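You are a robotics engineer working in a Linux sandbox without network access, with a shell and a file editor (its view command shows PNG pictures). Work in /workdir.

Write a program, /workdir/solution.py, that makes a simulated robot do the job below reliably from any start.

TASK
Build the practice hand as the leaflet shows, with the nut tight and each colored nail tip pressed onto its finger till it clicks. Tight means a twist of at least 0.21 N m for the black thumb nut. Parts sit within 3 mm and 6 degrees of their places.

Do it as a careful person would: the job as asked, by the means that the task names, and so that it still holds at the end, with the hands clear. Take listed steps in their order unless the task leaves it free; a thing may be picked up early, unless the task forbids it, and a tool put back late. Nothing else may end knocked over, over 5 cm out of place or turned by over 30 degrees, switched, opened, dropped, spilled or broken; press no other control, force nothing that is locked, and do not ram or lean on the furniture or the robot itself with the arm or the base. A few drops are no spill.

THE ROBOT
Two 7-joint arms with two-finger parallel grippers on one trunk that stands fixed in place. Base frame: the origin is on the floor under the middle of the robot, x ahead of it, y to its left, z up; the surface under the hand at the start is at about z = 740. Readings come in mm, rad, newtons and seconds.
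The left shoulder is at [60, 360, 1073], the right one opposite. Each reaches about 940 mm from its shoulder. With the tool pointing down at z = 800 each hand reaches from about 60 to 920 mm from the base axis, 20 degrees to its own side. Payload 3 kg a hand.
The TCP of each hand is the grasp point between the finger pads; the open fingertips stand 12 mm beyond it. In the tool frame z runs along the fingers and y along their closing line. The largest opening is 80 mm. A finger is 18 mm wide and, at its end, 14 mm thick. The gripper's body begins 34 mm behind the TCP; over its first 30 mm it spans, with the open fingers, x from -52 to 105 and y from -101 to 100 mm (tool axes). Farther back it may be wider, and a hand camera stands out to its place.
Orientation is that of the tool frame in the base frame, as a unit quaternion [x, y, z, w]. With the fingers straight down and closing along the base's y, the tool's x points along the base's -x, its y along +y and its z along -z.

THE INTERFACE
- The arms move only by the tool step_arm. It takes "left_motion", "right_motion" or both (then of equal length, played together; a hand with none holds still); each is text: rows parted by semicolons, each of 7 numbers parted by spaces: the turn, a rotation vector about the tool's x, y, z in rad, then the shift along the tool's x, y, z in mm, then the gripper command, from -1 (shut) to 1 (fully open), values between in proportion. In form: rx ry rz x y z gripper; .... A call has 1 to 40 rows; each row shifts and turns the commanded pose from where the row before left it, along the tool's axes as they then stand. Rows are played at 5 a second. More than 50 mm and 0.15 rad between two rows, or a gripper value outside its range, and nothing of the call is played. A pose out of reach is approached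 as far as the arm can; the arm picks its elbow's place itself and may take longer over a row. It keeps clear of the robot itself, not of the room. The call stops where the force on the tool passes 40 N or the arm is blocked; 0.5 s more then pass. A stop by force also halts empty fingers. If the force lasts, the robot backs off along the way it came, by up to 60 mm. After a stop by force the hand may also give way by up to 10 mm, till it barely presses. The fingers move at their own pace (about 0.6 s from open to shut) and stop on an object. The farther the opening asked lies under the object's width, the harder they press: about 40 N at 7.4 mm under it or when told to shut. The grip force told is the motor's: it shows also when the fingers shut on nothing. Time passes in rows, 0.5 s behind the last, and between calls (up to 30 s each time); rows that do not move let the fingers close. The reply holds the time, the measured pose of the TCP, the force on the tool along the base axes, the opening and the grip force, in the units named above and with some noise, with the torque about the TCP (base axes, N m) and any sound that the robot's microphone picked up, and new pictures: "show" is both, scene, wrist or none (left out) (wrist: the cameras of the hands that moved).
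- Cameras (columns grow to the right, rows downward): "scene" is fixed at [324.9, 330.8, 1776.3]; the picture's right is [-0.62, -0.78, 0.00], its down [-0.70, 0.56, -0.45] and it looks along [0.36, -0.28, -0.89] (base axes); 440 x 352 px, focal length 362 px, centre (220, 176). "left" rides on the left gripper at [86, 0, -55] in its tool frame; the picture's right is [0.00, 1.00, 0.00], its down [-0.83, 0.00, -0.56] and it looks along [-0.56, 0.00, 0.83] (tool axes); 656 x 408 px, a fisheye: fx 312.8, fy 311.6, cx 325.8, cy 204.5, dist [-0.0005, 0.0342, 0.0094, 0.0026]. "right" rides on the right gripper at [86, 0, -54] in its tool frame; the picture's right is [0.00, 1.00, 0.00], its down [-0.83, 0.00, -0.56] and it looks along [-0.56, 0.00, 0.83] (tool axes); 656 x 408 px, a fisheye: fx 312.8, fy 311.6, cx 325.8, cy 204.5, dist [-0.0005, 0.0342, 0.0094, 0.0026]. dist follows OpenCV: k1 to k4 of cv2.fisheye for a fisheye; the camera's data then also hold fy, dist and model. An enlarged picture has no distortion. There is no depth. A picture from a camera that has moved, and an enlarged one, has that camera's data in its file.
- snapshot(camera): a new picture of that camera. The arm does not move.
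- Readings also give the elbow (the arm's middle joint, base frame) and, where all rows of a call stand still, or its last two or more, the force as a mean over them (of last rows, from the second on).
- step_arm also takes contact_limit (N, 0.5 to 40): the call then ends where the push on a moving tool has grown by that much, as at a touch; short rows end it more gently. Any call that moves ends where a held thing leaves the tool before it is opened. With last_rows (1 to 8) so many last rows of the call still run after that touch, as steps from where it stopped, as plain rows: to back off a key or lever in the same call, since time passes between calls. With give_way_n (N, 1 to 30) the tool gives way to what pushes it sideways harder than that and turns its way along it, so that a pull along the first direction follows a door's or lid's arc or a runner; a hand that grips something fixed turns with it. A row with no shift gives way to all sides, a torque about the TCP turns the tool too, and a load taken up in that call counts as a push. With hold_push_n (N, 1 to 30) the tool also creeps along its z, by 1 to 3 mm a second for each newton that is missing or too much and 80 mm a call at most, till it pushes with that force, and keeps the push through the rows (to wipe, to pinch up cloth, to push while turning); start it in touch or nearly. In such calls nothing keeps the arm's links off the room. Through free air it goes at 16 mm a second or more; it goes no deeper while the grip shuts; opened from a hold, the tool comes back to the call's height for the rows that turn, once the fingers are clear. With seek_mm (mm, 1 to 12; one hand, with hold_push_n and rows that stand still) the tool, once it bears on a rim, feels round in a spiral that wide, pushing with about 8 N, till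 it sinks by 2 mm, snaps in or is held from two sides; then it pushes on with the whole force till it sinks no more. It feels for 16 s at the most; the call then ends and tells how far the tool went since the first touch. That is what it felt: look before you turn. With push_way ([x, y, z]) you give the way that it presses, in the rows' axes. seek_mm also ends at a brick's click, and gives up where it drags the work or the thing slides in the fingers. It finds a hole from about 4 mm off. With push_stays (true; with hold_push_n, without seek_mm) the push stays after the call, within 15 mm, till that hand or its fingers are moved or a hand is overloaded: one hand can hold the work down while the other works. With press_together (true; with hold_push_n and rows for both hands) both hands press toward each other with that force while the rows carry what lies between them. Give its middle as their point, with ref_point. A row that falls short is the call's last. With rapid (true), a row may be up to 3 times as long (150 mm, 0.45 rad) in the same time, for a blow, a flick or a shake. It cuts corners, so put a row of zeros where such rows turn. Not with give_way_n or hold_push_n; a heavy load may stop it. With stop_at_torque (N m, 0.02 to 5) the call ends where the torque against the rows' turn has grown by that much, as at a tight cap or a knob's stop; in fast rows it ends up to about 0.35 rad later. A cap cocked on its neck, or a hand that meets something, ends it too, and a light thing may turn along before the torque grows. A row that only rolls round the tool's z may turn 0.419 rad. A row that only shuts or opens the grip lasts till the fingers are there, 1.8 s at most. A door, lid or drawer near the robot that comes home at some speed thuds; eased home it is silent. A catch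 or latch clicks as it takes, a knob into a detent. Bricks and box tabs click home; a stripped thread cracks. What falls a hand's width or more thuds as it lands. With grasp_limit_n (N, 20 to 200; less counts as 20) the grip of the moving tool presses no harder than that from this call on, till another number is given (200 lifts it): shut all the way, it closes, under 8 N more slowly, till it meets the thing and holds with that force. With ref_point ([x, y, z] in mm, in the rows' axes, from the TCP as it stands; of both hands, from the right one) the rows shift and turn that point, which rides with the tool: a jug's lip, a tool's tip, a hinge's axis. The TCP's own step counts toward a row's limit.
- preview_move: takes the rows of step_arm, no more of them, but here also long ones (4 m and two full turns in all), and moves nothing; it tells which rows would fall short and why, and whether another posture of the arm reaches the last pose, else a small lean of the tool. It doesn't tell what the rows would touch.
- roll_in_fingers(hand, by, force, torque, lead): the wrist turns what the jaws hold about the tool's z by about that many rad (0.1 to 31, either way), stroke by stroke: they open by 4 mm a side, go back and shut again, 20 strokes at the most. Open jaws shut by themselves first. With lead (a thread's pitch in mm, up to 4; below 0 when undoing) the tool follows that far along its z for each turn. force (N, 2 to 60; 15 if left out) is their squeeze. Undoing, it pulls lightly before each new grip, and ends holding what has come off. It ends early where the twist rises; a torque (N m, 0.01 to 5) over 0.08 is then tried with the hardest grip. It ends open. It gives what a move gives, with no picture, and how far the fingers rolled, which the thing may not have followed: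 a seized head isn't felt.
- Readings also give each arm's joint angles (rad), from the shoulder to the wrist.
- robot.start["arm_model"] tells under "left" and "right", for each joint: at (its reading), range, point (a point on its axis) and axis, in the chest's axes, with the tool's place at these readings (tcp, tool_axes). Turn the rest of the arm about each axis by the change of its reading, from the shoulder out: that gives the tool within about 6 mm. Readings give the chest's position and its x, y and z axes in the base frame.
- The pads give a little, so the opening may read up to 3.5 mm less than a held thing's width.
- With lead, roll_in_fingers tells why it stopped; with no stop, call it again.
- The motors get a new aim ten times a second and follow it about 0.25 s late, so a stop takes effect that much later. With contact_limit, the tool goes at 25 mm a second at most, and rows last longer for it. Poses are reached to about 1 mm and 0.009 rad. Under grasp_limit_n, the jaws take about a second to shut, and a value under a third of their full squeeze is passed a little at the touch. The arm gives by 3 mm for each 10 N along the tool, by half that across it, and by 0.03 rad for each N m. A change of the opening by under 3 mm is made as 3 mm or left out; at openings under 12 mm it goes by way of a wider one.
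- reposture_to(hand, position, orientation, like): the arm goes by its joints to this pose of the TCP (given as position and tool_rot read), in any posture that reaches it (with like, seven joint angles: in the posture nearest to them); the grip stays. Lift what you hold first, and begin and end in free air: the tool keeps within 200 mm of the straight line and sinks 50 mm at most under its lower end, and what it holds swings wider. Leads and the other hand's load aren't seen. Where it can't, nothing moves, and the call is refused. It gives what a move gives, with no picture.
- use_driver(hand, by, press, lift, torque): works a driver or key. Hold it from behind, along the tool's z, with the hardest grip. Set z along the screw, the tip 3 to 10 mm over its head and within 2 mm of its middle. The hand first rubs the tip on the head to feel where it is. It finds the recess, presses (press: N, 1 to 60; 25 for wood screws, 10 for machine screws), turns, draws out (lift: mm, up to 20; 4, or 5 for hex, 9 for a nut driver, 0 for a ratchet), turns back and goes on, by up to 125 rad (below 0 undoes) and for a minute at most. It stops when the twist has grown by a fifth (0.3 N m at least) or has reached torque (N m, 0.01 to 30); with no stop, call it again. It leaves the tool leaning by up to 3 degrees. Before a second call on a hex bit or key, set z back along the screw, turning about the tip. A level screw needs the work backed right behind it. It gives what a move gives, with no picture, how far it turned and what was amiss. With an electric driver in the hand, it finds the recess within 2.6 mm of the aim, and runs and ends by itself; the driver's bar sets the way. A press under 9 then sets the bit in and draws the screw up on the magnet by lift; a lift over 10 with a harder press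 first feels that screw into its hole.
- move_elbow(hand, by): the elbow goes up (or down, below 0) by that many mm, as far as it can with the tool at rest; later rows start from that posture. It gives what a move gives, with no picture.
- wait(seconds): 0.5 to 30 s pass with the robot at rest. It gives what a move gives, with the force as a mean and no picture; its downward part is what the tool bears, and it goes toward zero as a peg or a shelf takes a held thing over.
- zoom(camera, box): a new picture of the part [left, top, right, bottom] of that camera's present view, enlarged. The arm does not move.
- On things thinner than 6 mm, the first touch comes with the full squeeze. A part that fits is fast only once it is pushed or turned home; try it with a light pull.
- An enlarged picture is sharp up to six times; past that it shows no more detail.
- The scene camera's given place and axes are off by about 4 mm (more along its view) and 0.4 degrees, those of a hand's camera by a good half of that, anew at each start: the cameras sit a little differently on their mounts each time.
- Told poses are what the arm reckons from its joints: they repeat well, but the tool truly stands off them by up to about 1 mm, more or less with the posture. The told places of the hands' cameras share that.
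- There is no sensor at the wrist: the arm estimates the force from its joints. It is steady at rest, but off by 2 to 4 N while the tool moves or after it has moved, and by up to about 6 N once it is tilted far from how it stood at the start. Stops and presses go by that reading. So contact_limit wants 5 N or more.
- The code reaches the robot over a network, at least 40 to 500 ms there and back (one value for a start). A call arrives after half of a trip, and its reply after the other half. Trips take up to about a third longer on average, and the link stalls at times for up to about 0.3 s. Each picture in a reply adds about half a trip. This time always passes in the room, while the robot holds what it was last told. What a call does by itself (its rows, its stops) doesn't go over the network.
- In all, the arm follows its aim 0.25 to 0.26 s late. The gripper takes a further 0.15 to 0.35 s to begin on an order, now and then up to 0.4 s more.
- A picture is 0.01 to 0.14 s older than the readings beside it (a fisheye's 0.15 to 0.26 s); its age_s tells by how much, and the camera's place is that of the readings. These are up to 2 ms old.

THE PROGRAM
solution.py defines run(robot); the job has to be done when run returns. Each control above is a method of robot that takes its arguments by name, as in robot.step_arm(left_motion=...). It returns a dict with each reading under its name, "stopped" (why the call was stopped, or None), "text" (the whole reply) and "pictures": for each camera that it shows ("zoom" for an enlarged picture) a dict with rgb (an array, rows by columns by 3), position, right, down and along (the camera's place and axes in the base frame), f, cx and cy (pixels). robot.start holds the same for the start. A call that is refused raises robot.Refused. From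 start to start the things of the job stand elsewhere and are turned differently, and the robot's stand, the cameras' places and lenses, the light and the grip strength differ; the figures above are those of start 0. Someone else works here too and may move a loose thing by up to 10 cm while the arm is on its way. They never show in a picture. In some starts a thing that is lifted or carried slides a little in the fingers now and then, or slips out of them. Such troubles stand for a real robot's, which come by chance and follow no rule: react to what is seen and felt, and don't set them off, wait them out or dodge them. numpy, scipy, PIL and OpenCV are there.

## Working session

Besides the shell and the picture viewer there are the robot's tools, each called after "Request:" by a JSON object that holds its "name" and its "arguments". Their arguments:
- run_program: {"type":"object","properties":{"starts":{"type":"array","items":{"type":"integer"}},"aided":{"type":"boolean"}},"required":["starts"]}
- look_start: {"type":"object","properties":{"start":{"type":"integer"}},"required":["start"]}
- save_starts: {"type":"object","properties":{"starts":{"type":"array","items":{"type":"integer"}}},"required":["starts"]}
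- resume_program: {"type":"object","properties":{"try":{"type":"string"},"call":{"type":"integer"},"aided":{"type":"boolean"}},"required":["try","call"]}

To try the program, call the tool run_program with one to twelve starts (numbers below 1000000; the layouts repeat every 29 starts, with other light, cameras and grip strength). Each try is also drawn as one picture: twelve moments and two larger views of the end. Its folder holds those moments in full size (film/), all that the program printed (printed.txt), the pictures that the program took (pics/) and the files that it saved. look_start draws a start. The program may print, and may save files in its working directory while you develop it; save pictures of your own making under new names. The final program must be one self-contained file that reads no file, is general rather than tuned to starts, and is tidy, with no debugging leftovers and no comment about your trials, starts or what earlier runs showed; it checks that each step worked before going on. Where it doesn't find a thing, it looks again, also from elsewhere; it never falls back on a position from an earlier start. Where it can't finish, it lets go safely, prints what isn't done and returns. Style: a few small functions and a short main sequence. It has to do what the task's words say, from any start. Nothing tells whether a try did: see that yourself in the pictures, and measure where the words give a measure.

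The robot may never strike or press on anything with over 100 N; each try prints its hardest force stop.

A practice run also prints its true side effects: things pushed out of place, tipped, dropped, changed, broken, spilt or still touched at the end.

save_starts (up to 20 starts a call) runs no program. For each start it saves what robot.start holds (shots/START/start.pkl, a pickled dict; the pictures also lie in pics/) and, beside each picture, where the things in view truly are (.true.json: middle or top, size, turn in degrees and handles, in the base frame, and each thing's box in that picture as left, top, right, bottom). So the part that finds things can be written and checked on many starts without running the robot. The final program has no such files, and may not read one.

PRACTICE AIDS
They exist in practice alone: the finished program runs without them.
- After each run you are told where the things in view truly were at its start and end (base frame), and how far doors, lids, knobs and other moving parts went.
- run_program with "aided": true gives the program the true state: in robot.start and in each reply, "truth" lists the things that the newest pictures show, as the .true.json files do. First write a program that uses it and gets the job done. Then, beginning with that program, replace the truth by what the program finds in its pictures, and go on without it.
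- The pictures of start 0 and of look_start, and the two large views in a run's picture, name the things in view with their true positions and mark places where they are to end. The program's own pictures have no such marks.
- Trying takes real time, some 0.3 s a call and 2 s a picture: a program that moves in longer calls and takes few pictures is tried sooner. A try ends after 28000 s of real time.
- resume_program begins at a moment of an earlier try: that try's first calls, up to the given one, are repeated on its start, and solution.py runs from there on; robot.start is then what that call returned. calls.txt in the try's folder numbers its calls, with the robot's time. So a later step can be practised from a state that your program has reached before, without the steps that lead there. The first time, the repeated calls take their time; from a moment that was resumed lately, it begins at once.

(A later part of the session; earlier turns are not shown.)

```bash
cd /workdir && cat src/a_base.py src/b_shapes.py src/c_fit.py
```

```text
"""Builds the practice hand: palm, five fingers, cover, nut and five nail tips.

Lengths are in mm and angles in degrees.  A pose is a 4x4 matrix.  The pose of a gripper is kept with z up
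and x pointing from its camera to its jaws, so that the identity means "straight down, camera on the near side".
"""
from dataclasses import dataclass, field
from functools import cached_property
from itertools import product

import cv2
import numpy as np
from numpy.linalg import inv, norm
from scipy.spatial import ConvexHull
from scipy.spatial.transform import Rotation


class Failed(Exception):
    """A step that cannot be finished."""


class Lost(Exception):
    """A part is not, or no longer, where it was taken to be."""


# ---------------------------------------------------------------- poses

def frame(x=0, y=0, z=0, rx=0, ry=0, rz=0):
    """The pose made of a shift and a rotation vector."""
    pose = np.eye(4)
    pose[:3, :3] = Rotation.from_rotvec([rx, ry, rz], degrees=True).as_matrix()
    pose[:3, 3] = x, y, z
    return pose


def vector(pose):
    """The six numbers that frame() makes this pose from."""
    return np.r_[pose[:3, 3], Rotation.from_matrix(pose[:3, :3]).as_rotvec(degrees=True)]


def apply(pose, points):
    return np.asarray(points, float) @ pose[:3, :3].T + pose[:3, 3]


def heading(pose):
    return np.degrees(np.arctan2(pose[1, 0] - pose[0, 1], pose[0, 0] + pose[1, 1]))


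def wrap(angle):
    return (angle + 180) % 360 - 180


def raised(pose, by):
    return frame(z=by) @ pose


TOOL = frame(ry=180)
CAMERA = np.array([[0, .8269, .5623, -85.6], [1, 0, 0, 0], [0, .5623, -.8269, 54.5], [0, 0, 0, 1]])


# ---------------------------------------------------------------- shapes (z = 0 is a part's underside)

@dataclass
class Finger:
    colour: str     # of its T and of its slot's floor
    nail: str       # colour of the nail tip that it gets
    slot: tuple     # x, y and direction of its slot's mouth in the palm
    splay: float    # angle between its T and its body
    length: float
    radius: float

    @property
    def peg(self):
        return 3 - self.length


FINGERS = {
    'index': Finger('blue', 'red', (-46, 31.5, 0), -22, 65.7, 8.7),
    'thumb': Finger('white', 'teal', (-6, 43, -90), 32, 51.9, 9.3),
    'little': Finger('black', 'orange', (-46, -31.5, 0), 27, 53.9, 8.0),
    'ring': Finger('yellow', 'purple', (-46, -10.5, 0), 10, 67.7, 8.7),
    'middle': Finger('green', 'pink', (-46, 10.5, 0), -6, 73.9, 8.7),
}
NAILS = {finger.nail: name for name, finger in FINGERS.items()}
PALM_TOP, COVER_TOP, NUT_HEIGHT, STUD_TOP, PAD_TOP, NAIL_BED = 18, 31, 16, 43.5, 4.5, 12.5
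STAND_HEIGHT, POST_HEIGHT = 21, 18


@dataclass
class Shape:
    lines: list = field(default_factory=list)    # polylines along sharp edges
    solids: list = field(default_factory=list)   # convex pieces whose outlines show
    blocks: list = field(default_factory=list)   # convex pieces that only hide things
    marks: list = field(default_factory=list)    # (colour, points): how it looks from above

    def __post_init__(self):
        self.hulls = [ConvexHull(piece) for piece in self.solids + self.blocks]

    @cached_property
    def cloud(self):
        """Points all over the surface, to keep the gripper away from."""
        points = []
        for hull in self.hulls:
            step = max(3, np.ptp(hull.points, axis=0).max() / 30)
            for triangle in hull.points[hull.simplices]:
                n = int(np.ptp(triangle, axis=0).max() / step) + 1
                points.append(np.array([(a, b, n - a - b) for a in range(n + 1) for b in range(n + 1 - a)]) @ triangle / n)
        points = np.vstack(points)
        return points[np.unique(np.round(points / 2), axis=0, return_index=True)[1]]

    @cached_property
    def middle(self):
        return (self.cloud.min(0) + self.cloud.max(0)) / 2


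def level(xy, z):
    return np.c_[np.array(xy, float), np.full(len(xy), z)]


def circle(x, radius, z, n=32):
    turn = np.linspace(0, 2 * np.pi, n + 1)
    return level(np.c_[x + radius * np.cos(turn), radius * np.sin(turn)], z)


def lathe(x, *profile):
    return np.vstack([circle(x, radius, z) for radius, z in profile])


def box(xs, ys, zs, radius=0):
    """Corners of a box, rounded off if a radius is given."""
    arc = np.radians([0, 30, 60, 90])
    ball = np.array([[np.cos(a) * np.cos(b), np.cos(a) * np.sin(b), np.sin(a)] for a in arc for b in arc])
    corners = zip(product(xs, ys, zs), product((-1, 1), repeat=3))
    return np.unique(np.vstack([corner + radius * (ball - 1) * side for corner, side in corners]), axis=0)


def grid(xs, ys, z, step):
    return level(list(product(*(np.linspace(a, b, int(abs(b - a) / step) + 2) for a, b in (xs, ys)))), z)


def section(x, half_width, middle, half_height, squareness, arc):
    turn = np.radians(np.arange(0, arc + 1, 15))
    y, z = (np.sign(v) * abs(v) ** squareness for v in (np.cos(turn), np.sin(turn)))
    return np.c_[np.full(len(turn), x), half_width * y, middle + half_height * z]


def tee(start, play):
    """Outline of a finger's T, or with some play of its slot."""
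    side = [(start, 4 + play), (9 - play, 4 + play), (9 - play, 7 + play), (18 + play, 7 + play)]
    return side + [(x, -y) for x, y in side[::-1]]


def slot_pose(name):
    x, y, turn = FINGERS[name].slot
    return frame(x, y, rz=turn)


PALM_BODY = np.array([(22, 25.5), (12.5, 41), (9, 43), (-42, 43), (-45, 42.3), (-46, 40), (-46, -40), (-45, -42.3),
                      (-42, -43), (-20, -43), (1, -39.6), (4.5, -38.4), (21.5, -25.5)])
PALM_WRIST = np.array([(22, -25), (50.5, -25), (53.3, -23.7), (54, -21), (54, 21), (53.3, 23.7), (50.5, 25), (22, 25)])


def slab(*profile):
    """The two convex halves of the palm's outline, drawn in by (inset, z)."""
    halves = [PALM_BODY, np.vstack([PALM_WRIST, [(5, 25), (5, -25)]])]
    return [np.vstack([level(xy - inset * (2 * xy - xy.min(0) - xy.max(0)) / np.ptp(xy, axis=0), z)
                       for inset, z in profile]) for xy in halves]


def slab_marks(z):
    inner = np.vstack([grid((-20, 6), (-30, 16), z, 14), grid((20, 47), (-18, 18), z, 20), [(-22, 36, z), (7, 36, z)]])
    outer = [(30, 37), (45, 37), (30, -37), (45, -37), (66, 12), (66, -12), (-58, 30), (-58, 0), (-58, -30),
             (-30, 55), (0, 55), (-30, -55), (0, -52)]
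    return [('skin', inner), ('table', level(outer, z))]


def palm_shape():
    slots = {name: apply(slot_pose(name), level(tee(0, .45), PALM_TOP)) for name in FINGERS}
    order = [slots[name] for name in ('index', 'middle', 'ring', 'little')]
    body, wrist = level(PALM_BODY, PALM_TOP), level(PALM_WRIST, PALM_TOP)
    outline = np.vstack([body[:3], slots['thumb'], body[3:6], *order, body[6:], wrist])
    floors = np.array([apply(slot_pose(name), (13, 0, 13)) for name in FINGERS])
    return Shape(lines=[outline, circle(0, 4.4, PALM_TOP), circle(34, 4, PALM_TOP)],
                 blocks=slab((3, 0), (1, 8), (1, PALM_TOP - 1)), marks=slab_marks(13) + [('not skin', floors)])


def cover_shape():
    top = COVER_TOP - PALM_TOP
    floors = np.array([apply(slot_pose(name), (13, 0, 8)) for name in FINGERS])
    return Shape(lines=[circle(0, 4.4, top), circle(34, 4, top)], marks=slab_marks(8) + [('skin', floors)],
                 solids=slab((0, 0), (0, 4.5), (1.1, 8), (3.6, 11), (7, top)))


def finger_shape(finger):
    turn, n = frame(rz=-finger.splay), finger.length
    stations = [0, 1.5, 6, .25 * n, .385 * n, .53 * n, n - 21, n - 17, n - 6, n - 2, n]
    widths = [.71, .91, 1, .96, 1.01, .91, .92, .86, .83, .70, .46]
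    tops = [12.5, 15.5, 17.7, 16.7, 17.6, 15.9, 15.5, NAIL_BED, NAIL_BED, 11.5, 9.8]
    bottoms = [0] * 10 + [5.7]
    rings = [section(-5 - x, w * finger.radius, (top + low) / 2, (top - low) / 2, .75, 345)
             for x, w, top, low in zip(stations, widths, tops, bottoms)]
    body = [np.vstack(rings[a:b + 1]) for a, b in ((0, 3), (3, 5), (5, 7), (7, 10))]
    peg = lathe(finger.peg, (2.2, NAIL_BED), (2.2, 15.3), (1.5, 16.3))
    beside = np.vstack([grid((-n, -10), (-20, 20), 9, 41), [(-n - 16, 0, 9)]])
    return Shape(lines=[apply(turn, level(tee(1, 0), 13.6))],
                 solids=body + [peg, apply(turn, box((9, 18), (-7, 7), (7.5, 13.6)))],
                 blocks=[apply(turn, box((0, 17), (-4, 4), (7.5, 13.6)))],
                 marks=[('skin', grid((-n + 2, -10), (-3, 3), 9, 10)), ('table', beside),
                        (finger.colour, apply(turn, grid((8, 15), (-2.5, 2.5), 9, 4)))])


def nail_shape(colour):
    """The origin is the socket's mouth; the pointed end lies toward -x."""
    stations = [(7.4, 5.6, 5), (5.8, 7.5, 7.1), (0, 7.9, 7.7), (-8.8, 7.7, 7.3), (-14.7, 6.1, 5.6), (-18.5, 3.3, 3.5),
                (-19.7, .9, 2.1)]
    return Shape(solids=[np.vstack([section(x, w, 0, top, .64, 180) for x, w, top in stations])],
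                 marks=[(colour, grid((-14, 4), (-4, 4), 4, 5)),
                        ('not ' + colour, np.vstack([grid((-15, 3), (-14, 14), 4, 29), [(-28, 0, 4), (15, 0, 4)]]))])


def nut_shape():
    return Shape(lines=[circle(0, 4.35, NUT_HEIGHT), circle(0, 15, NUT_HEIGHT)],
                 solids=[lathe(0, (15, 0), (15.8, 1), (15.8, NUT_HEIGHT - 1), (15, NUT_HEIGHT))],
                 marks=[('black', circle(0, 10, 8, 12)), ('table', circle(0, 28, 8, 12))])


def stand_shape():
    """The origin is the stud's foot on the block; x points to the wrist and y to the thumb."""
    rests = [((-127.7, -71.9), (-71.9, 71.9)), ((-53.8, -14.1), (65.9, 103.9))]
    plate = np.vstack([grid((-60, 50), (-70, -40), 0, 35), grid((5, 50), (45, 98), 0, 35), [(-105, 95, 0)]])
    return Shape(solids=[lathe(0, (3.8, 0), (3.97, STUD_TOP - 1.4), (2.95, STUD_TOP)),
                         lathe(34, (3.5, 0), (3.5, 26), (2.3, 27.5)), box((-132.5, 62), (-84, 112), (-20, -10), 3),
                         *(box(xs, ys, (-11, 4.6), 3) for xs, ys in rests)],
                 blocks=[box((-26, 46), (-20, 20), (-10, 0))],
                 marks=[('black', grid((-121, -79), (-64, 64), 0, 30)), ('black', grid((-46, -22), (74, 96), 0, 15)),
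                        ('white', plate)])


def leaflet_shape():
    """The origin is the middle of the foot of the sheet, which leans back toward +x."""
    rim = np.array([(145, 210, 260), (0, 210, 0), (0, -210, 0), (145, -210, 260)])
    ahead = np.vstack([grid((-16, -12), (-200, 200), 0, 50), grid((-8, 4), (-228, 228), 0, 500)])
    return Shape(lines=[rim], blocks=[np.vstack([rim + (2, 0, 0), [(193, 210, 0), (193, -210, 0)]])],
                 marks=[('white', grid((8, 20), (-190, 190), 0, 40)), ('table', ahead)])


def jaws_shape(opening):
    """The black pads' edges and the white fingers behind them, in the gripper's frame."""
    lines, blocks = [], []
    for side in (1, -1):
        place = frame(y=side * opening / 2) @ np.diag([1, side, 1, 1])
        lines += [apply(place, line) for line in JAW_LINES]
        blocks += [apply(place, box((-8.4, 8.4), (0, 14), (-9.5, 5.3))),
                   apply(place, np.vstack([box((-9, 9), (10.5, 15), (3, 5)), box((-10, 10), (24, 38), (27, 40))]))]
    return Shape(lines=lines, blocks=blocks)


JAW_LINES = [[(-8.85, 9.6, 5.6), (-8.4, 9, -9.9), (-8.4, 1.5, -9.9)], [(8.85, 1, 5.6), (8.85, 8, 5.6), (-8.85, 8.45, 5.6)]]
SHAPES = {'leaflet': leaflet_shape(), 'stand': stand_shape(), 'palm': palm_shape(), 'cover': cover_shape(), 'nut': nut_shape(),
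          **{name: finger_shape(finger) for name, finger in FINGERS.items()},
          **{colour: nail_shape(colour) for colour in NAILS}}


# ---------------------------------------------------------------- fitting shapes to pictures

@dataclass(eq=False)
class Body:
    shape: Shape
    pose: np.ndarray
    doubt: tuple = (0,) * 6   # how far the pose may be off, along and about its own axes
    support: float = 0        # share of its edges that the last fit found in the pictures


class View:
    """A picture from a hand's camera, which sits on the gripper as the body `mount` says."""

    def __init__(self, picture, tcp, mount):
        self.picture, self.mount = picture, mount
        axes = np.column_stack([picture[axis] for axis in ('right', 'down', 'along')])
        self.gripper = frame(*tcp)
        self.gripper[:3, :3] = Rotation.from_matrix(axes @ CAMERA[:3, :3].T).as_matrix()
        self.rgb = cv2.GaussianBlur(np.asarray(picture['rgb'], np.float32), (0, 0), 1)
        self.image = 1.6 * self.rgb - self.rgb.mean(2, keepdims=True)   # makes more of hue than of shadows

    @property
    def camera(self):
        return self.gripper @ self.mount.pose

    def pixels(self, points):
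        return project(self.picture, apply(inv(self.camera), points))

    def inside(self, pixels):
        return np.all((pixels > 6) & (pixels < np.array(self.image.shape[1::-1]) - 7), axis=-1)


def project(lens, points):
    """Pixels of points given in the camera's frame."""
    flat = points[..., :2] / np.maximum(points[..., 2:], 1)
    if lens.get('model') == 'fisheye':
        radius = norm(flat, axis=-1, keepdims=True) + 1e-9
        angle = np.arctan(radius)
        flat = flat / radius * angle * np.polyval([*lens['dist'][::-1], 1], angle ** 2)
    return flat * (lens['f'], lens.get('fy', lens['f'])) + (lens['cx'] - .5, lens['cy'] - .5)


def hidden(points, eye, hull, margin):
    """Which points the convex hull, grown by the margin, hides from the eye."""
    height = points @ hull.equations[:, :3].T + hull.equations[:, 3] - margin
    slope = (eye - points) @ hull.equations[:, :3].T
    crossing = -height / np.where(abs(slope) < 1e-9, 1e-9, slope)
    return np.where(slope < 0, crossing, 0).max(1).clip(0) < np.where(slope >= 0, crossing, 1).min(1).clip(None, 1)


def edges(view, body, bodies):
    """Points along the body's visible edges and the edges' directions, in the body's frame."""
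    eye = (inv(body.pose) @ view.camera)[:3, 3]
    pieces = [np.stack([line[:-1], line[1:]], 1) for line in body.shape.lines]
    for hull in body.shape.hulls[:len(body.shape.solids)]:
        lit = hull.equations @ [*eye, 1] > 0
        face, k = np.nonzero(lit[:, None] & ~lit[hull.neighbors])
        pieces.append(hull.points[np.c_[hull.simplices[face, k - 1], hull.simplices[face, k - 2]]])
    ends = np.vstack(pieces)
    owner = np.repeat(np.arange(len(pieces)) - len(body.shape.lines), [len(piece) for piece in pieces])
    along = ends[:, 1] - ends[:, 0]
    span = norm(along, axis=1) / norm(ends.mean(1) - eye, axis=1) * view.picture['f'] + 1e-9
    marks = np.arange(3, span.sum(), 6)
    k = np.searchsorted(span.cumsum(), marks)
    points = ends[k, 1] - along[k] * ((span.cumsum()[k] - marks) / span[k])[:, None]
    seen = view.inside(view.pixels(apply(body.pose, points)))
    for other in bodies:
        across = inv(other.pose) @ body.pose
        for index, hull in enumerate(other.shape.hulls):
            own = (owner[k][seen, None] < 0) | (owner[k][seen, None] == index)
            margin = np.where(own, -.3, .1) if other is body else .7
            seen[seen] = ~hidden(apply(across, points[seen]), apply(across, eye), hull, margin)
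    return points[seen], along[k][seen] / norm(along[k][seen], axis=1, keepdims=True)


def normals(view, body, points, along):
    pixels = view.pixels(apply(body.pose, points))
    way = view.pixels(apply(body.pose, points + .01 * along)) - pixels
    return pixels, way[:, ::-1] * (-1, 1) / (norm(way, axis=1, keepdims=True) + 1e-12)


def sensitivity(view, pose, points):
    """How the pixels of points given in this pose's frame move with each of the pose's six numbers."""
    still = view.pixels(apply(pose, points))
    return np.stack([view.pixels(apply(pose @ frame(*step), points)) - still for step in np.eye(6) * .01], 2) / .01


def nearest_edges(view, pixels, normal, reach):
    """How far along each normal the picture has an edge; nan where it has none."""
    steps = np.arange(-reach - 2, reach + 3)
    strip = pixels[:, None] + normal[:, None] * steps[:, None]
    sideways = 2 * (normal[:, ::-1] * (-1, 1))[:, None]
    colour = sum(cv2.remap(view.image, (strip + k * sideways).astype(np.float32), None, cv2.INTER_LINEAR,
                           borderMode=cv2.BORDER_REPLICATE) for k in (-1, 0, 1)) / 3
    slope = norm(colour[:, 2:] - colour[:, :-2], axis=2) / 2
    peak = (slope[:, 1:-1] >= slope[:, 2:]) & (slope[:, 1:-1] >= slope[:, :-2])
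    merit = np.sqrt(slope[:, 1:-1]) * peak * np.exp(-.5 * (steps[2:-2] / reach) ** 2)
    best = merit.argmax(1)
    a, b, c = (slope[np.arange(len(best)), best + k] for k in range(3))
    offset = best - reach + np.clip(.5 * (a - c) / (a - 2 * b + c - 1e-9), -.5, .5)
    return np.where((merit.max(1) > 0) & (b > 1), offset, np.nan)


def search(view, body, bodies):
    """Moves the body, within its doubt, to where its edges lie best along the picture's."""
    slope = cv2.Sobel(view.image, -1, 1, 0) / 8 + 1j * cv2.Sobel(view.image, -1, 0, 1) / 8
    grain = (slope ** 2).sum(2)
    grain = np.dstack([grain.real, grain.imag]) / (abs(grain)[..., None] + 9)
    dice = np.random.default_rng(0)
    for share in (1, .4, .15):
        points, along = edges(view, body, bodies)
        if len(points) < 10:
            return
        keep = slice(None, None, len(points) // 250 + 1)
        pixels, normal = normals(view, body, points[keep], along[keep])
        tries = dice.normal(size=(4000, 6)) * body.doubt * share
        tries[0] = 0
        moves = np.einsum('pik,tk->tpi', sensitivity(view, body.pose, points[keep]), tries)
        blurred = cv2.GaussianBlur(grain, (0, 0), np.clip(moves.std() / 5, 1.5, 8))
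        found = cv2.remap(blurred, (pixels + moves).astype(np.float32), None, cv2.INTER_LINEAR)
        wanted = (normal @ (1, 1j)) ** 2
        merit = found[..., 0] @ wanted.real + found[..., 1] @ wanted.imag
        body.pose = body.pose @ frame(*tries[merit.argmax()])


def match(view, body, bodies, reach):
    """Linear equations for the body's pose and the camera's mount, in mm, with weights and the share that agrees."""
    points, along = edges(view, body, bodies)
    if len(points) < 10:
        return np.zeros((0, 12)), np.zeros(0), 1
    pixels, normal = normals(view, body, points, along)
    offset = nearest_edges(view, pixels, normal, reach)
    seen = apply(inv(view.camera) @ body.pose, points)
    moves = np.dstack([sensitivity(view, body.pose, points), -sensitivity(view, view.camera, seen)])
    mm = norm(seen, axis=1) / view.picture['f']
    return np.einsum('pi,pik->pk', normal, moves) * mm[:, None], offset * mm, mm.mean()


def fit(scenes, expected):
    """Refines all doubtful bodies in scenes of (view, bodies); expected holds their likely poses."""
    column = {body: slice(6 * k, 6 * k + 6) for k, body in enumerate(expected)}
    doubt = np.concatenate([body.doubt for body in expected]) + 1e-4
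    for reach in (8, 5, 3, 3):
        rows, offsets, scales, weights, agree = [], [], [], [], {body: [] for body in expected}
        for view, bodies in scenes:
            for body in bodies:
                if body in expected or view.mount in expected:
                    moves, offset, mm = match(view, body, bodies, reach)
                    found = np.isfinite(offset)
                    rows.append(np.zeros((found.sum(), len(doubt))))
                    for owner, part in ((body, moves[found, :6]), (view.mount, moves[found, 6:])):
                        if owner in expected:
                            rows[-1][:, column[owner]] = part
                    offsets.append(offset[found])
                    scales.append(np.full(found.sum(), max(reach / 4 * mm, .15)))
                    weights.append(np.full(found.sum(), 1500 / max(len(offset), 60)))
                    agree.get(body, []).extend(abs(offset) < max(1.2 * mm, .3))
        rows, offsets, scales, weights = map(np.concatenate, (rows, offsets, scales, weights))
        pull = np.concatenate([vector(inv(body.pose) @ pose) for body, pose in expected.items()])
        step = np.zeros(len(doubt))
        for _ in range(5):
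            trusted = rows.T * (weights / (1 + ((offsets - rows @ step) / scales) ** 2))
            step = np.linalg.solve(trusted @ rows + np.diag(doubt ** -2), trusted @ offsets + pull / doubt ** 2)
        for body in expected:
            body.pose = body.pose @ frame(*step[column[body]])
            body.support = np.mean(agree[body]) if len(agree[body]) >= 20 else 0


def locate(view, bodies):
    """Finds the doubtful ones among the bodies in one picture; the others only hide things."""
    expected = {body: body.pose for body in bodies if any(body.doubt)}
    for body in expected:
        search(view, body, bodies)
    fit([(view, bodies)], expected)
```

```bash
cd /workdir && cat src/d_spot.py src/e_arm.py src/f_bench.py
```

```text
# ---------------------------------------------------------------- finding things by their colours

# Logarithms of brightness, red over green and blue over green, each against the table top's.
COLOURS = {'table': (-.05, 0, 0), 'white': (.4, .03, -.05), 'black': (-.9, .02, -.02), 'skin': (0, .27, -.23),
           'blue': (-.4, -.34, .43), 'green': (-.48, -.48, -.55), 'yellow': (-.12, .18, -1), 'red': (-.55, 1, -.05),
           'orange': (-.25, .54, -.7), 'pink': (.2, .29, .04), 'purple': (-.24, .26, .43), 'teal': (-.35, -.65, -.02)}
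WORK_AREA = (340, 980), (-660, 740)


def colour_maps(view, table):
    """For each colour, how surely each pixel has it."""
    spots = view.pixels(grid(*WORK_AREA, table, 8))
    column, row = spots[view.inside(spots)].astype(int).T
    logs = np.log(view.rgb + 2) - np.log(np.median(view.rgb[row, column], axis=0) + 2)
    tone = np.dstack([logs.mean(2), logs[..., 0] - logs[..., 1], logs[..., 2] - logs[..., 1]])
    odds = {name: 1 / (1 + (((tone - colour) / (.2, .08, .08)) ** 2).sum(2)) ** 3 for name, colour in COLOURS.items()}
    total = sum(odds.values())
    return {name: (odd / total).astype(np.float32) for name, odd in odds.items()}


def in_sight(view, points, bodies, margin):
    """Which of the points none of the bodies hides or holds."""
    seen = view.inside(view.pixels(points))
    for body in bodies:
        for hull in body.shape.hulls:
            back = inv(body.pose)
            seen[seen] = ~hidden(apply(back, points[seen]), apply(back, view.camera[:3, 3]), hull, margin)
    return seen


def spot(view, maps, shape, height, bodies, area=WORK_AREA, yaws=range(0, 360, 4)):
    """Up to three (merit, level pose at this height) in which the shape's marks suit the picture, the best first."""
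    anchor, cell, pad = shape.marks[0][1].mean(0), 2, 120
    xs, ys = (np.arange(low - pad * cell, high + pad * cell, cell) for low, high in area)
    ground = np.dstack([*np.meshgrid(xs, ys, indexing='ij'), np.full((len(xs), len(ys)), height + anchor[2])])
    pixels = view.pixels(ground).astype(np.float32)
    plans = []
    for colour, _ in shape.marks:
        chance = maps[colour.split()[-1]]
        plans.append(cv2.remap(1 - chance if colour.startswith('not') else chance, pixels, None, cv2.INTER_LINEAR))
    cells = np.random.default_rng(0).permutation(np.argwhere(plans[0][pad:-pad, pad:-pad] > .5) + pad)
    cells = cells[in_sight(view, ground[tuple(cells.T)], bodies, 0)][:12000]
    merits = np.ones((len(yaws), len(cells)))
    for merit, yaw in zip(merits, yaws):
        for plan, (_, points) in zip(plans, shape.marks):
            shifts = np.rint(apply(frame(rz=yaw), points - anchor)[:, :2] / cell).astype(int)
            merit *= plan.ravel()[(cells @ (len(ys), 1))[:, None] + shifts @ (len(ys), 1)].mean(1)
    found = []
    while len(found) < 3 and merits.max(initial=0) > .3:
        turn, best = np.unravel_index(merits.argmax(), merits.shape)
        found.append((merits.max(), frame(*ground[tuple(cells[best])], rz=yaws[turn]) @ frame(*-anchor)))
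        merits[:, norm(cells - cells[best], axis=1) * cell < 50] = 0
    return found


# ---------------------------------------------------------------- one arm

TIP = 12.3   # how far the jaws' tips stand beyond the TCP
GRIPPER_BOXES = [((-105, -101, 34), (52, 101, 130)), ((-60, -60, 130), (60, 60, 330))]


def collides(pose, opening, points, margin):
    """Whether any of the points lies within the margin of the gripper; the jaws get a third of it."""
    local = apply(inv(pose), points)
    local[:, 1] = abs(local[:, 1])
    half = opening / 2
    jaws = [((-9, half, -TIP), (9, half + 14.5, 8)), ((-11, half + 8, 8), (11, half + 38, 34))]
    return any(np.all((local > np.subtract(low, gap)) & (local < np.add(high, gap)), axis=1).any()
               for boxes, gap in ((jaws, margin / 3), (GRIPPER_BOXES, margin)) for low, high in boxes)


class Arm:
    def __init__(self, robot, side):
        self.robot, self.side, self.reply = robot, side, robot.start
        self.outward = 1 if side == 'left' else -1
        self.shoulder = np.add(robot.start['chest position'], robot.start['arm_model'][side]['point'][0])
        self.mount = Body(Shape(), CAMERA)
        self.opening = 80
        self.held = None   # pose of the part in the jaws, in the gripper's frame

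    def read(self, name):
        return self.reply[f'{self.side}_{name}']

    @property
    def pose(self):
        tool = frame(*self.read('position'))
        tool[:3, :3] = Rotation.from_quat(self.read('tool_rot')).as_matrix()
        return tool @ TOOL

    def wrist_zero(self, pose):
        """The heading at this place in which the last joint is in the middle of its range."""
        x, y, _ = pose[:3, 3] - self.shoulder
        return np.degrees(np.arctan2(y, x)) - 45 * self.outward

    def spare_reach(self, pose):
        """How much farther the arm could stretch; negative also where the wrist cannot turn so."""
        if abs(wrap(heading(pose) - self.wrist_zero(pose))) > 155 or pose[1, 3] * self.outward < -260:
            return -np.inf
        x, y, z = apply(inv(pose), self.shoulder)
        return 711 - np.hypot(np.hypot(x, y) - 88, z - 207)

    def path(self, poses, step):
        """Poses row by row from the present one through the given ones, with the wrist inside its range."""
        stops = []
        for pose in (self.pose, *poses):
            yaw = self.wrist_zero(pose) + wrap(heading(pose) - self.wrist_zero(pose))
            stops.append(np.r_[vector(pose @ frame(rz=-yaw))[:5], yaw])
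        for a, b in zip(stops, stops[1:]):
            count = int(np.ceil(max(norm((b - a)[:3]) / step, norm((b - a)[3:]) / 7)))
            for stop in np.linspace(a, b, count + 1)[1:]:
                yield frame(*stop[:5]) @ frame(rz=stop[5])

    def play(self, rows, **options):
        """Plays rows of turns and shifts in the tool's axes; tells whether they ran to their end."""
        for first in range(0, len(rows), 40):
            text = ';'.join(' '.join(f'{value:.5f}' for value in (*row, self.opening / 40 - 1))
                            for row in rows[first:first + 40])
            self.reply = self.robot.step_arm(**{f'{self.side}_motion': text}, **options)
            if self.reply['stopped']:
                break
        return not self.reply['stopped']

    def move(self, *poses, step=40, **options):
        rows, here = [], self.pose
        for pose in self.path(poses, step):
            shift = vector(inv(here @ TOOL) @ pose @ TOOL)
            rows.append([*np.radians(shift[3:]), *shift[:3]])
            here = pose
        done = self.play(rows + [[0] * 6], **options)
        if self.held is not None and self.read('width') < 5:
            raise Lost('it slipped out of the jaws')
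        return done

    def settle(self, pose, point=(0, 0, 0), within=.25):
        """Moves again and again, as the joints stick, until this point of the gripper stands true from above."""
        for _ in range(8):
            self.move(pose, step=10)
            off = apply(self.pose, point) - apply(pose, point)
            if norm(off[:2]) < within and abs(off[2]) < 1 and norm(vector(inv(pose) @ self.pose)[3:]) < .6:
                break

    def set_jaws(self, opening, **options):
        self.opening = min(opening, 80)
        self.play([[0] * 6], **options)

    def jaws(self):
        return Body(jaws_shape(self.read('width')), self.pose)

    def snapshot(self):
        return View(self.robot.snapshot(camera=self.side)['pictures'][self.side], self.read('position'), self.mount)

    def zoom(self, points=None):
        """An enlarged picture of these points, or of the middle of the view."""
        low, high = np.array([124., 0]), np.array([532., 408])
        if points is not None:
            pixels = project(self.robot.start['pictures'][self.side], apply(inv(self.pose @ self.mount.pose), points))
            pixels = pixels.clip((60, 0), (596, 408))
            middle, half = (pixels.min(0) + pixels.max(0)) / 2, np.clip(np.ptp(pixels, axis=0).max() / 2 + 15, 50, 204)
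            low, high = (middle - half).clip(0), np.minimum(middle + half, (656, 408))
        reply = self.robot.zoom(camera=self.side, box=[*map(float, low), *map(float, high)])
        return View(reply['pictures']['zoom'], self.read('position'), self.mount)


# ---------------------------------------------------------------- the bench: what lies where, and getting about

PARTS = ['palm', *FINGERS, 'cover', 'nut', *NAILS]
TRAVEL_HEIGHT = 100


def centre(body):
    return apply(body.pose, body.shape.middle)


def outline(body):
    return apply(body.pose, body.shape.cloud)


def around(point, radius):
    return [(max(low, at - radius), min(high, at + radius)) for at, (low, high) in zip(point, WORK_AREA)]


def best_fit(view, shape, poses, doubt, others):
    """The body that suits the picture best when fitted from each of these poses, or None."""
    bodies = [Body(shape, pose, doubt) for pose in poses]
    for body in bodies:
        locate(view, [body, *others])
    return max(bodies, key=lambda body: body.support, default=None)


class Bench:
    def __init__(self, robot):
        self.arms = [Arm(robot, 'left'), Arm(robot, 'right')]
        self.table = 740
        self.placed = {}                  # the leaflet, the stand and the parts built in so far
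        self.guesses = {}                 # where each loose part may lie, the likeliest pose first
        self.clutter = np.zeros((0, 3))   # points just over the table where something lies

    def known(self):
        """The things in place, as bodies that a fit leaves where they are."""
        return [Body(body.shape, body.pose) for body in self.placed.values()]

    def clear(self, arm, pose, opening, points, margin=6):
        return arm.spare_reach(pose) >= 0 and not collides(pose, opening, points, margin)

    def travel(self, arm, goal):
        """Takes the gripper over everything to the goal, and turns it well away from the leaflet."""
        for other in self.arms:
            if other is not arm:
                self.park(other)
        up, over = (raised(pose, max(0, self.table + TRAVEL_HEIGHT - pose[2, 3])) for pose in (arm.pose, goal))
        leaflet = outline(self.placed['leaflet']) if 'leaflet' in self.placed else np.zeros((0, 3))
        for back in (0, 50, 100, 150):
            route = [up, frame(-back) @ up, frame(-back) @ over, over]
            if not any(collides(pose, 80, leaflet, 5) for pose in arm.path(route, 20)):
                break
        if not arm.move(*route, goal):
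            raise Lost(f'the {arm.side} arm was stopped on its way')

    def park(self, arm, shift=(0, 0)):
        home = frame(460 + shift[0], (420 + shift[1]) * arm.outward, self.table + 350)
        if norm(arm.pose[:3, 3] - home[:3, 3]) > 20:
            up = raised(arm.pose, max(0, self.table + 150 - arm.pose[2, 3]))
            arm.move(up, frame(min(0, 660 - up[0, 3])) @ up, home, step=48)

    def note_clutter(self, view, maps, area, bodies):
        points = grid(*area, self.table + 9, 3)
        points = points[in_sight(view, points, bodies, 3)]
        column, row = view.pixels(points).round().astype(int).T
        low, high = np.transpose(area)
        outside = np.any((self.clutter[:, :2] < low) | (self.clutter[:, :2] > high), axis=1)
        self.clutter = np.vstack([self.clutter[outside], points[maps['table'][row, column] < .2]])

    def survey(self, shift=(0, 0)):
        """Looks over the table with both hands' cameras."""
        for arm in self.arms:
            self.park(arm, shift)
        views = [arm.snapshot() for arm in self.arms]
        looks = [(view, colour_maps(view, self.table), arm.jaws()) for view, arm in zip(views, self.arms)]
        for name, height, yaws, doubt in (('leaflet', 0, range(-36, 37, 3), (4, 15, .1, .1, .3, 2)),
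                                          ('stand', STAND_HEIGHT, range(0, 360, 4), (5, 7, 1, .01, .01, 2))):
            if name not in self.placed:
                fits = [best_fit(view, SHAPES[name], [pose], doubt, [jaws]) for view, maps, jaws in looks
                        for _, pose in spot(view, maps, SHAPES[name], self.table + height, self.known(), yaws=yaws)]
                best = max(fits, key=lambda body: body.support, default=None)
                if best is None or best.support < .7:
                    return False
                self.placed[name] = best
        for name in set(PARTS) - set(self.placed):
            height = self.table + POST_HEIGHT * (name in NAILS)
            found = [hit for view, maps, jaws in looks for hit in spot(view, maps, SHAPES[name], height, [jaws, *self.known()])]
            self.guesses[name] = [pose for _, pose in sorted(found, key=lambda hit: -hit[0])]
        for (view, maps, jaws), side in zip(looks, ((0, WORK_AREA[1][1]), (WORK_AREA[1][0], 0))):
            self.note_clutter(view, maps, (WORK_AREA[0], side), [jaws, *self.known()])
        return True

    def calibrate(self, arm):
        """Finds how the camera sits on the gripper, from the jaws and from the stand seen from two sides."""
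        stand, scenes = self.placed['stand'], []
        arm.mount.pose = CAMERA
        for yaw, opening in ((0, 80), (-120 * arm.outward, 40)):
            arm.opening = opening
            self.travel(arm, frame(*apply(stand.pose, (-40, 10, 120)), rz=yaw))
            view, jaws = arm.zoom(), arm.jaws()
            seen = Body(jaws.shape, view.gripper, (2.5, 2.5, 2.5, 0, 0, 0))
            locate(view, [seen])
            arm.mount.pose = inv(seen.pose) @ view.camera
            jaws.pose, stand.doubt = view.gripper, (3, 3, 2, .01, .01, 1)
            locate(view, [stand, jaws])
            scenes.append((view, [stand, jaws]))
        arm.mount.doubt = (3, 3, 3, .25, .25, .25)
        for _ in range(2):
            fit(scenes, {stand: stand.pose, arm.mount: CAMERA})
        self.table = stand.pose[2, 3] - STAND_HEIGHT
        return min(stand.support, seen.support) > .6

    def vantage(self, point):
        """An arm and a pose from which its camera looks down on the point."""
        arm = min(self.arms, key=lambda arm: norm(point[:2] - arm.shoulder[:2]))
        pose = frame(point[0] - 25, point[1], self.table + 150)
        way = (point - arm.shoulder) * (1, 1, 0) / norm((point - arm.shoulder)[:2])
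        for back in range(0, 200, 15):
            if self.clear(arm, frame(*-back * way) @ pose, 80, outline(self.placed['leaflet']), 20):
                break
        return arm, frame(*-back * way) @ pose

    def inspect(self, name, guess):
        """Looks for the part from near by, round where it was thought to be."""
        shape = SHAPES[name]
        arm, pose = self.vantage(apply(guess, shape.middle))
        arm.opening = 80
        self.travel(arm, pose)
        view, area = arm.snapshot(), around(apply(guess, shape.middle), 130)
        maps, others = colour_maps(view, self.table), [arm.jaws(), *self.known()]
        height = self.table + POST_HEIGHT * (name in NAILS)
        for _, pose in spot(view, maps, shape, height, others, area)[:2]:
            turns = range(0, 360, 30) if name in NAILS else [0]
            starts = [pose @ frame(*shape.middle, rz=turn) @ frame(*-shape.middle) for turn in turns]
            near = arm.zoom(apply(pose, shape.cloud))
            part = best_fit(near, shape, starts, (2, 2, .5, .01, .01, 8 if name in NAILS else 3), others)
            if part.support > .6:
                self.note_clutter(view, maps, area, [part, *others])
                return part
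        return None

    def find(self, name):
        for shift in (None, (0, 0), (110, -130), (-60, -60)):
            if shift is not None:
                self.survey(shift)
            while self.guesses[name]:
                part = self.inspect(name, self.guesses[name].pop(0))
                if part:
                    self.guesses[name].insert(0, part.pose)
                    return part
        raise Failed('it is nowhere to be seen')
```

```bash
cd /workdir && cat src/g_pick.py src/h_build.py src/x_hooks.py src/y_exp.py mk.sh dev.py
```

```text
# ---------------------------------------------------------------- picking parts up

@dataclass
class Handling:
    width: float   # where the jaws take it
    at: tuple      # x and z of the TCP in the part's frame
    yaws: tuple    # of the gripper, the better one first
    entry: float   # how high over its seat it meets the pins or its slot
    hover: float   # from how high over its seat the camera sees both


HANDLING = {
    'palm': Handling(50, (33, 17), (180, 0), STUD_TOP, STUD_TOP + 10),
    'cover': Handling(50, (33, TIP + .8), (180, 0), STUD_TOP - PALM_TOP, STUD_TOP - PALM_TOP + 10),
    'nut': Handling(32, (0, TIP + 2.5), tuple(range(0, 360, 20)), STUD_TOP - COVER_TOP, 40),
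    **{name: Handling(17.4, (-at, TIP + 1.5), (180, 0) if name == 'thumb' else (180,), 6.5, 16)
       for name, at in (('index', 30), ('thumb', 20), ('little', 25), ('ring', 48), ('middle', 53))},
    **{colour: Handling(16, (-3, TIP - 1.5), (0, 180), 5, 28) for colour in NAILS},
}
JAW_PLAY = 14


def seat(bench, name):
    """Where the part is to end."""
    if name in NAILS:
        finger = NAILS[name]
        return bench.placed[finger].pose @ frame(FINGERS[finger].peg, 0, NAIL_BED)
    if name in FINGERS:
        return bench.placed['palm'].pose @ slot_pose(name) @ frame(z=PAD_TOP, rz=FINGERS[name].splay)
    return bench.placed['stand'].pose @ frame(z={'palm': 0, 'cover': PALM_TOP, 'nut': COVER_TOP}[name])


def obstacles(bench, part):
    """Points on all that the gripper must not touch when it takes this part."""
    free = bench.clutter[norm(bench.clutter[:, None, :2] - outline(part)[::9, :2], axis=2).min(1) > 7]
    return np.vstack([free, raised_points(free, -6), *map(outline, bench.placed.values())])


def raised_points(points, by):
    return points + (0, 0, by)


def direct_grips(bench, name, pose, points):
    """(cost, arm, grip) for each way to take the part from this pose straight to its seat; grip is in its frame."""
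    how, goal = HANDLING[name], seat(bench, name)
    leaflet = outline(bench.placed['leaflet'])
    for arm, yaw, pitch in product(bench.arms, how.yaws, (0,) if name == 'nut' else range(-15, 16, 3)):
        grip = frame(how.at[0], 0, how.at[1], rz=yaw) @ frame(ry=pitch)
        end = nut_pose(arm, goal) @ frame(rz=-yaw) @ grip if name == 'nut' else goal @ grip
        spare = min(arm.spare_reach(pose @ grip), arm.spare_reach(end))
        if spare >= 0 and not collides(pose @ grip, how.width + JAW_PLAY, points, 6) \
                and not collides(end, how.width, leaflet, 6) and lowest_clear(bench, name, end):
            awkward = abs(wrap(heading(pose @ grip))) / 40 if name == 'nut' else 8 * how.yaws.index(yaw)
            yield abs(pitch) + awkward + max(0, 30 - spare) / 6, arm, grip


def lowest_clear(bench, name, end):
    stud = apply(bench.placed['stand'].pose, [(0, 0, STUD_TOP)])
    return name == 'nut' or not collides(end, 200, stud, 2)


def nut_pose(arm, pose):
    """The same place, turned so that the wrist has room both ways."""
    return frame(*pose[:3, 3], rz=arm.wrist_zero(pose) + 45 * arm.outward)


def grasp(bench, arm, name, part, grip):
    """Takes the part after a last look at it, and lifts it a little."""
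    how = HANDLING[name]
    arm.opening = how.width + JAW_PLAY
    bench.travel(arm, raised(part.pose @ grip, 45))
    before, part.doubt = part.pose, (1.5, 1.5, .5, .01, .01, 2)
    locate(arm.zoom(outline(part)), [part, arm.jaws(), *bench.known()])
    if part.support < .55 or norm(centre(part) - apply(before, part.shape.middle)) > 6:
        raise Lost('it has been moved')
    goal = part.pose @ grip
    arm.move(raised(goal, 22), step=15)
    arm.settle(raised(goal, 20), within=.5)
    arm.move(goal, step=5, contact_limit=9)
    if arm.pose[2, 3] > goal[2, 3] + 2.5:
        raise Lost('something is in the way of the jaws')
    arm.settle(goal, within=.6)
    held = inv(arm.pose) @ part.pose
    arm.set_jaws(0)
    if abs(arm.read('width') - how.width + 1.5) > 4:
        raise Lost('the jaws did not get it')
    arm.held = frame(y=-apply(held, grip[:3, 3])[1]) @ held
    arm.move(raised(arm.pose, 8), step=3)


def pick(bench, name):
    part = bench.find(name)
    ways = list(direct_grips(bench, name, part.pose, obstacles(bench, part)))
    if not ways:
        raise Failed('no way to take it')
    _, arm, grip = min(ways, key=lambda way: way[0])
    grasp(bench, arm, name, part, grip)
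    return arm


# ---------------------------------------------------------------- building

def base_of(name):
    return NAILS.get(name) or ('palm' if name in FINGERS else 'stand')


def goal_for(bench, arm, name):
    """Where the gripper has to be for the part in its jaws to sit in its seat."""
    place = seat(bench, name)
    if name == 'nut':
        place = place @ frame(rz=heading(nut_pose(arm, place) @ arm.held) - heading(place))
    return place @ inv(arm.held)


def line_up(bench, arm, name):
    """Holds the part over its seat and measures both in one picture."""
    how, base = HANDLING[name], bench.placed[base_of(name)]
    hover = raised(goal_for(bench, arm, name), how.hover)
    if norm(arm.pose[:2, 3] - hover[:2, 3]) > 10:
        bench.travel(arm, hover)
    else:
        arm.move(hover, step=10)
    part = Body(SHAPES[name], arm.pose @ arm.held, (1, .5, .5, .5, 2, .7))
    base.doubt = (.7, .7, .5, .1, .1, .5) if name not in NAILS else (1, 1.5, .5, 1, .3, 1.5)
    wanted = [outline(part), apply(seat(bench, name), part.shape.cloud)]
    view = arm.zoom(np.vstack(wanted) if name in NAILS else None)
    others = [Body(body.shape, body.pose) for body in bench.placed.values() if body is not base]
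    part.pose = view.gripper @ arm.held
    locate(view, [part, base, arm.jaws(), *others])
    arm.held = inv(view.gripper) @ part.pose
    return goal_for(bench, arm, name)


def mating_point(name):
    return apply(frame(rz=-FINGERS[name].splay), (11, 0, 8)) if name in FINGERS else np.zeros(3)


def lower(bench, arm, name, depth):
    """Lowers the part onto its pins or into its slot, to this depth under the entry; tells how far it got."""
    how = HANDLING[name]
    goal = line_up(bench, arm, name)
    arm.move(raised(goal, how.entry + 3), step=6)
    arm.settle(raised(goal, how.entry + 2), apply(arm.held, mating_point(name)))
    arm.move(raised(goal, how.entry - depth), step=2, contact_limit=7)
    return goal, how.entry - (arm.pose[2, 3] - goal[2, 3])


def let_go(arm, name):
    arm.held = None
    arm.set_jaws(HANDLING[name].width + 4)
    arm.move(raised(arm.pose, 12), step=4)
    arm.move(raised(arm.pose, 25), step=15)


def check(bench, arm, name):
    """Measures the part where it has been left, and tells how far it is off its seat."""
    part = Body(SHAPES[name], seat(bench, name), (1, 1, 1.5, 2, 2, 2))
    arm.opening = 60
    arm.move(raised(arm.pose, 10))
    locate(arm.zoom(outline(part)), [part, arm.jaws(), *bench.known()])
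    return part, vector(inv(seat(bench, name)) @ part.pose)


# ======== dev hooks
import pickle, time, traceback
np.set_printoptions(precision=2,suppress=True,linewidth=220)
_LOG=open('log.txt','a'); _N=[0,0]; _TAG=['']
def log(*a): print('[%d]'%_N[1],*a,file=_LOG,flush=True)
def _name(b): return next((k for k,s in SHAPES.items() if s is b.shape),'jaws' if b.shape.lines else 'mount')
_locate=locate
def locate(view,bodies):
    before=[b.pose for b in bodies]; _locate(view,bodies)
    if not hasattr(view,'n'):
        _N[0]+=1; view.n=_N[0]; view.fits=[]; p=view.picture
        cv2.imwrite('v%03d.png'%view.n,np.asarray(p['rgb'])[:,:,::-1])
    view.fits.append([(_name(b),p0,b.pose,b.doubt,b.support,abs(b.shape.lines[0][0,1])*2-19.2 if _name(b)=='jaws' else 0) for b,p0 in zip(bodies,before)])
    pickle.dump(dict(pic={k:v for k,v in view.picture.items() if k!='rgb'},gripper=view.gripper,mount=view.mount.pose,fits=view.fits,tag=_TAG[0]),open('v%03d.pkl'%view.n,'wb'))
    if len(view.fits)<3 :
      for b,p0 in zip(bodies,before):
        if any(b.doubt): log('  fit v%d'%view.n,_name(b),'moved',vector(inv(p0)@b.pose),'at',vector(b.pose),'sup %.2f'%b.support)
class Spy:
    def __init__(s,r): s.r=r; s.start=r.start; s.Refused=r.Refused
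    def __getattr__(s,k):
        def f(**kw):
            out=getattr(s.r,k)(**kw); _N[1]+=1
            h='left' if 'left_motion' in kw or kw.get('hand')=='left' else 'right'
            if k in('step_arm','roll_in_fingers'):
                extra={a:b for a,b in out.items() if a in('sound','sounds','heard')}
                opt={a:b for a,b in kw.items() if 'motion' not in a}
                if out['stopped'] or opt or extra or 'sound' in out['text'] or 'heard' in out['text']: log('   ',k,h,opt,'t',out['time_s'],out[h+'_position'],'F',out[h+'_force'],'w',out[h+'_width'],'STOP',out['stopped'],extra)
                s.last=out
            with open('texts.txt','a') as t: print('[%d]'%_N[1],k,{a:str(b)[:60] for a,b in kw.items()},'\n',out.get('text','') if k!='zoom' else '',file=t)
            return out
        return f
def dump(bench,tag):
    pickle.dump(dict(table=bench.table,placed={k:b.pose for k,b in bench.placed.items()},guesses=bench.guesses,clutter=bench.clutter,arms=[(a.mount.pose,a.opening,a.held) for a in bench.arms]),open('state_%s.pkl'%tag,'wb')); log('STATE',tag)
def restore(bench,f):
    s=pickle.load(open(f,'rb')); bench.table=s['table']; bench.placed={k:Body(SHAPES[k],p) for k,p in s['placed'].items()}; bench.guesses=s['guesses']; bench.clutter=s['clutter']
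    for a,(m,o,h) in zip(bench.arms,s['arms']): a.mount.pose=m; a.opening=o; a.held=h
def run(robot):
    robot=Spy(robot); bench=Bench(robot)
    log('survey',bench.survey())
    for arm in bench.arms[::-1]: log('cal',bench.calibrate(arm),vector(inv(CAMERA)@arm.mount.pose),vector(bench.placed['stand'].pose),bench.placed['stand'].support)
    dump(bench,'cal')
    for name in PARTS[:7]:
        _TAG[0]=name
        try:
            arm=pick(bench,name); log(name,'held',arm.side,vector(arm.held),arm.read('width'))
            for k in range(3):
                goal,depth=lower(bench,arm,name,HANDLING[name].entry); log(name,'depth',depth,'held',vector(arm.held))
                if depth>HANDLING[name].entry-2: break
            let_go(arm,name); part,off=check(bench,arm,name); log(name,'OFF',off,part.support); bench.placed[name]=part; dump(bench,name)
        except (Lost,Failed) as e:
            log('EXC',traceback.format_exc()); return
    arm=pick(bench,'nut'); goal,depth=lower(bench,arm,'nut',10); log('nut depth',depth); dump(bench,'nuton')
#!/bin/bash
# mk.sh [extra files]: build solution.py
cat src/[a-w]_*.py "$@" > solution.py; python3 -c "import ast;ast.parse(open('solution.py').read())"
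import glob,pickle,json,time,sys,os
for f in sorted(glob.glob('/workdir/src/[a-w]_*.py')): exec(compile(open(f).read(),f,'exec'))
np.set_printoptions(precision=2,suppress=True,linewidth=200)
def ld(f): return pickle.load(open(f,'rb'))
def mk(f,mount=None):
    p=ld(f); v=View(p,p['pose'][:3,3] if 'pose' in p else p['tcp'],mount or Body(None,CAMERA.copy())); v.name=f; return v
def draw(v,bodies,marks=False):
    im=np.ascontiguousarray(np.asarray(v.picture['rgb'])[:,:,::-1]).copy()
    for b in bodies:
        if not (b.shape.lines or b.shape.solids): continue
        for u in v.pixels(apply(b.pose,edges(v,b,bodies)[0])): cv2.circle(im,(int(u[0]*16),int(u[1]*16)),14,(0,255,0) if any(b.doubt) else (255,255,0),-1,cv2.LINE_AA,4)
    im=im[::-1,::-1].copy(); cv2.putText(im,getattr(v,'name','')[-30:]+' '+' '.join('%.2f'%b.support for b in bodies if any(b.doubt)),(3,14),0,.55,(0,255,255),1); return im
def show(ims,cols=3,f='v/m.png',s=1):
    H=max(i.shape[0] for i in ims);W=max(i.shape[1] for i in ims)
    M=np.zeros((H*((len(ims)+cols-1)//cols),W*cols,3),np.uint8)
    for k,i in enumerate(ims): M[k//cols*H:k//cols*H+i.shape[0],k%cols*W:k%cols*W+i.shape[1]]=i
    cv2.imwrite(f,cv2.resize(M,None,fx=s,fy=s,interpolation=cv2.INTER_AREA))
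TN={'palm':'practice hand palm','cover':'practice hand cover','nut':'black thumb nut','thumb':'practice thumb',**{k:'practice %s finger'%k for k in('index','middle','ring','little')},**{c:c+' nail tip' for c in NAILS}}
def true_pose(T,n):
    t=T[TN[n]]; c=t['centre']; yaw=t['yaw']+90; s=SHAPES[n]; V=np.vstack(s.solids+s.blocks); m=(V.min(0)+V.max(0))/2
    return frame(c[0],c[1],758 if n in NAILS else 740,rz=yaw)@frame(-m[0],-m[1])
def jawmount(d,s):
    v=mk(d+'/jawz_%s.pkl'%s); b=Body(jaws_shape(v.picture['width']),v.gripper.copy(),(3,3,3,.01,.01,.01)); locate(v,[b]); return Body(None,inv(b.pose)@v.gripper@CAMERA)
```

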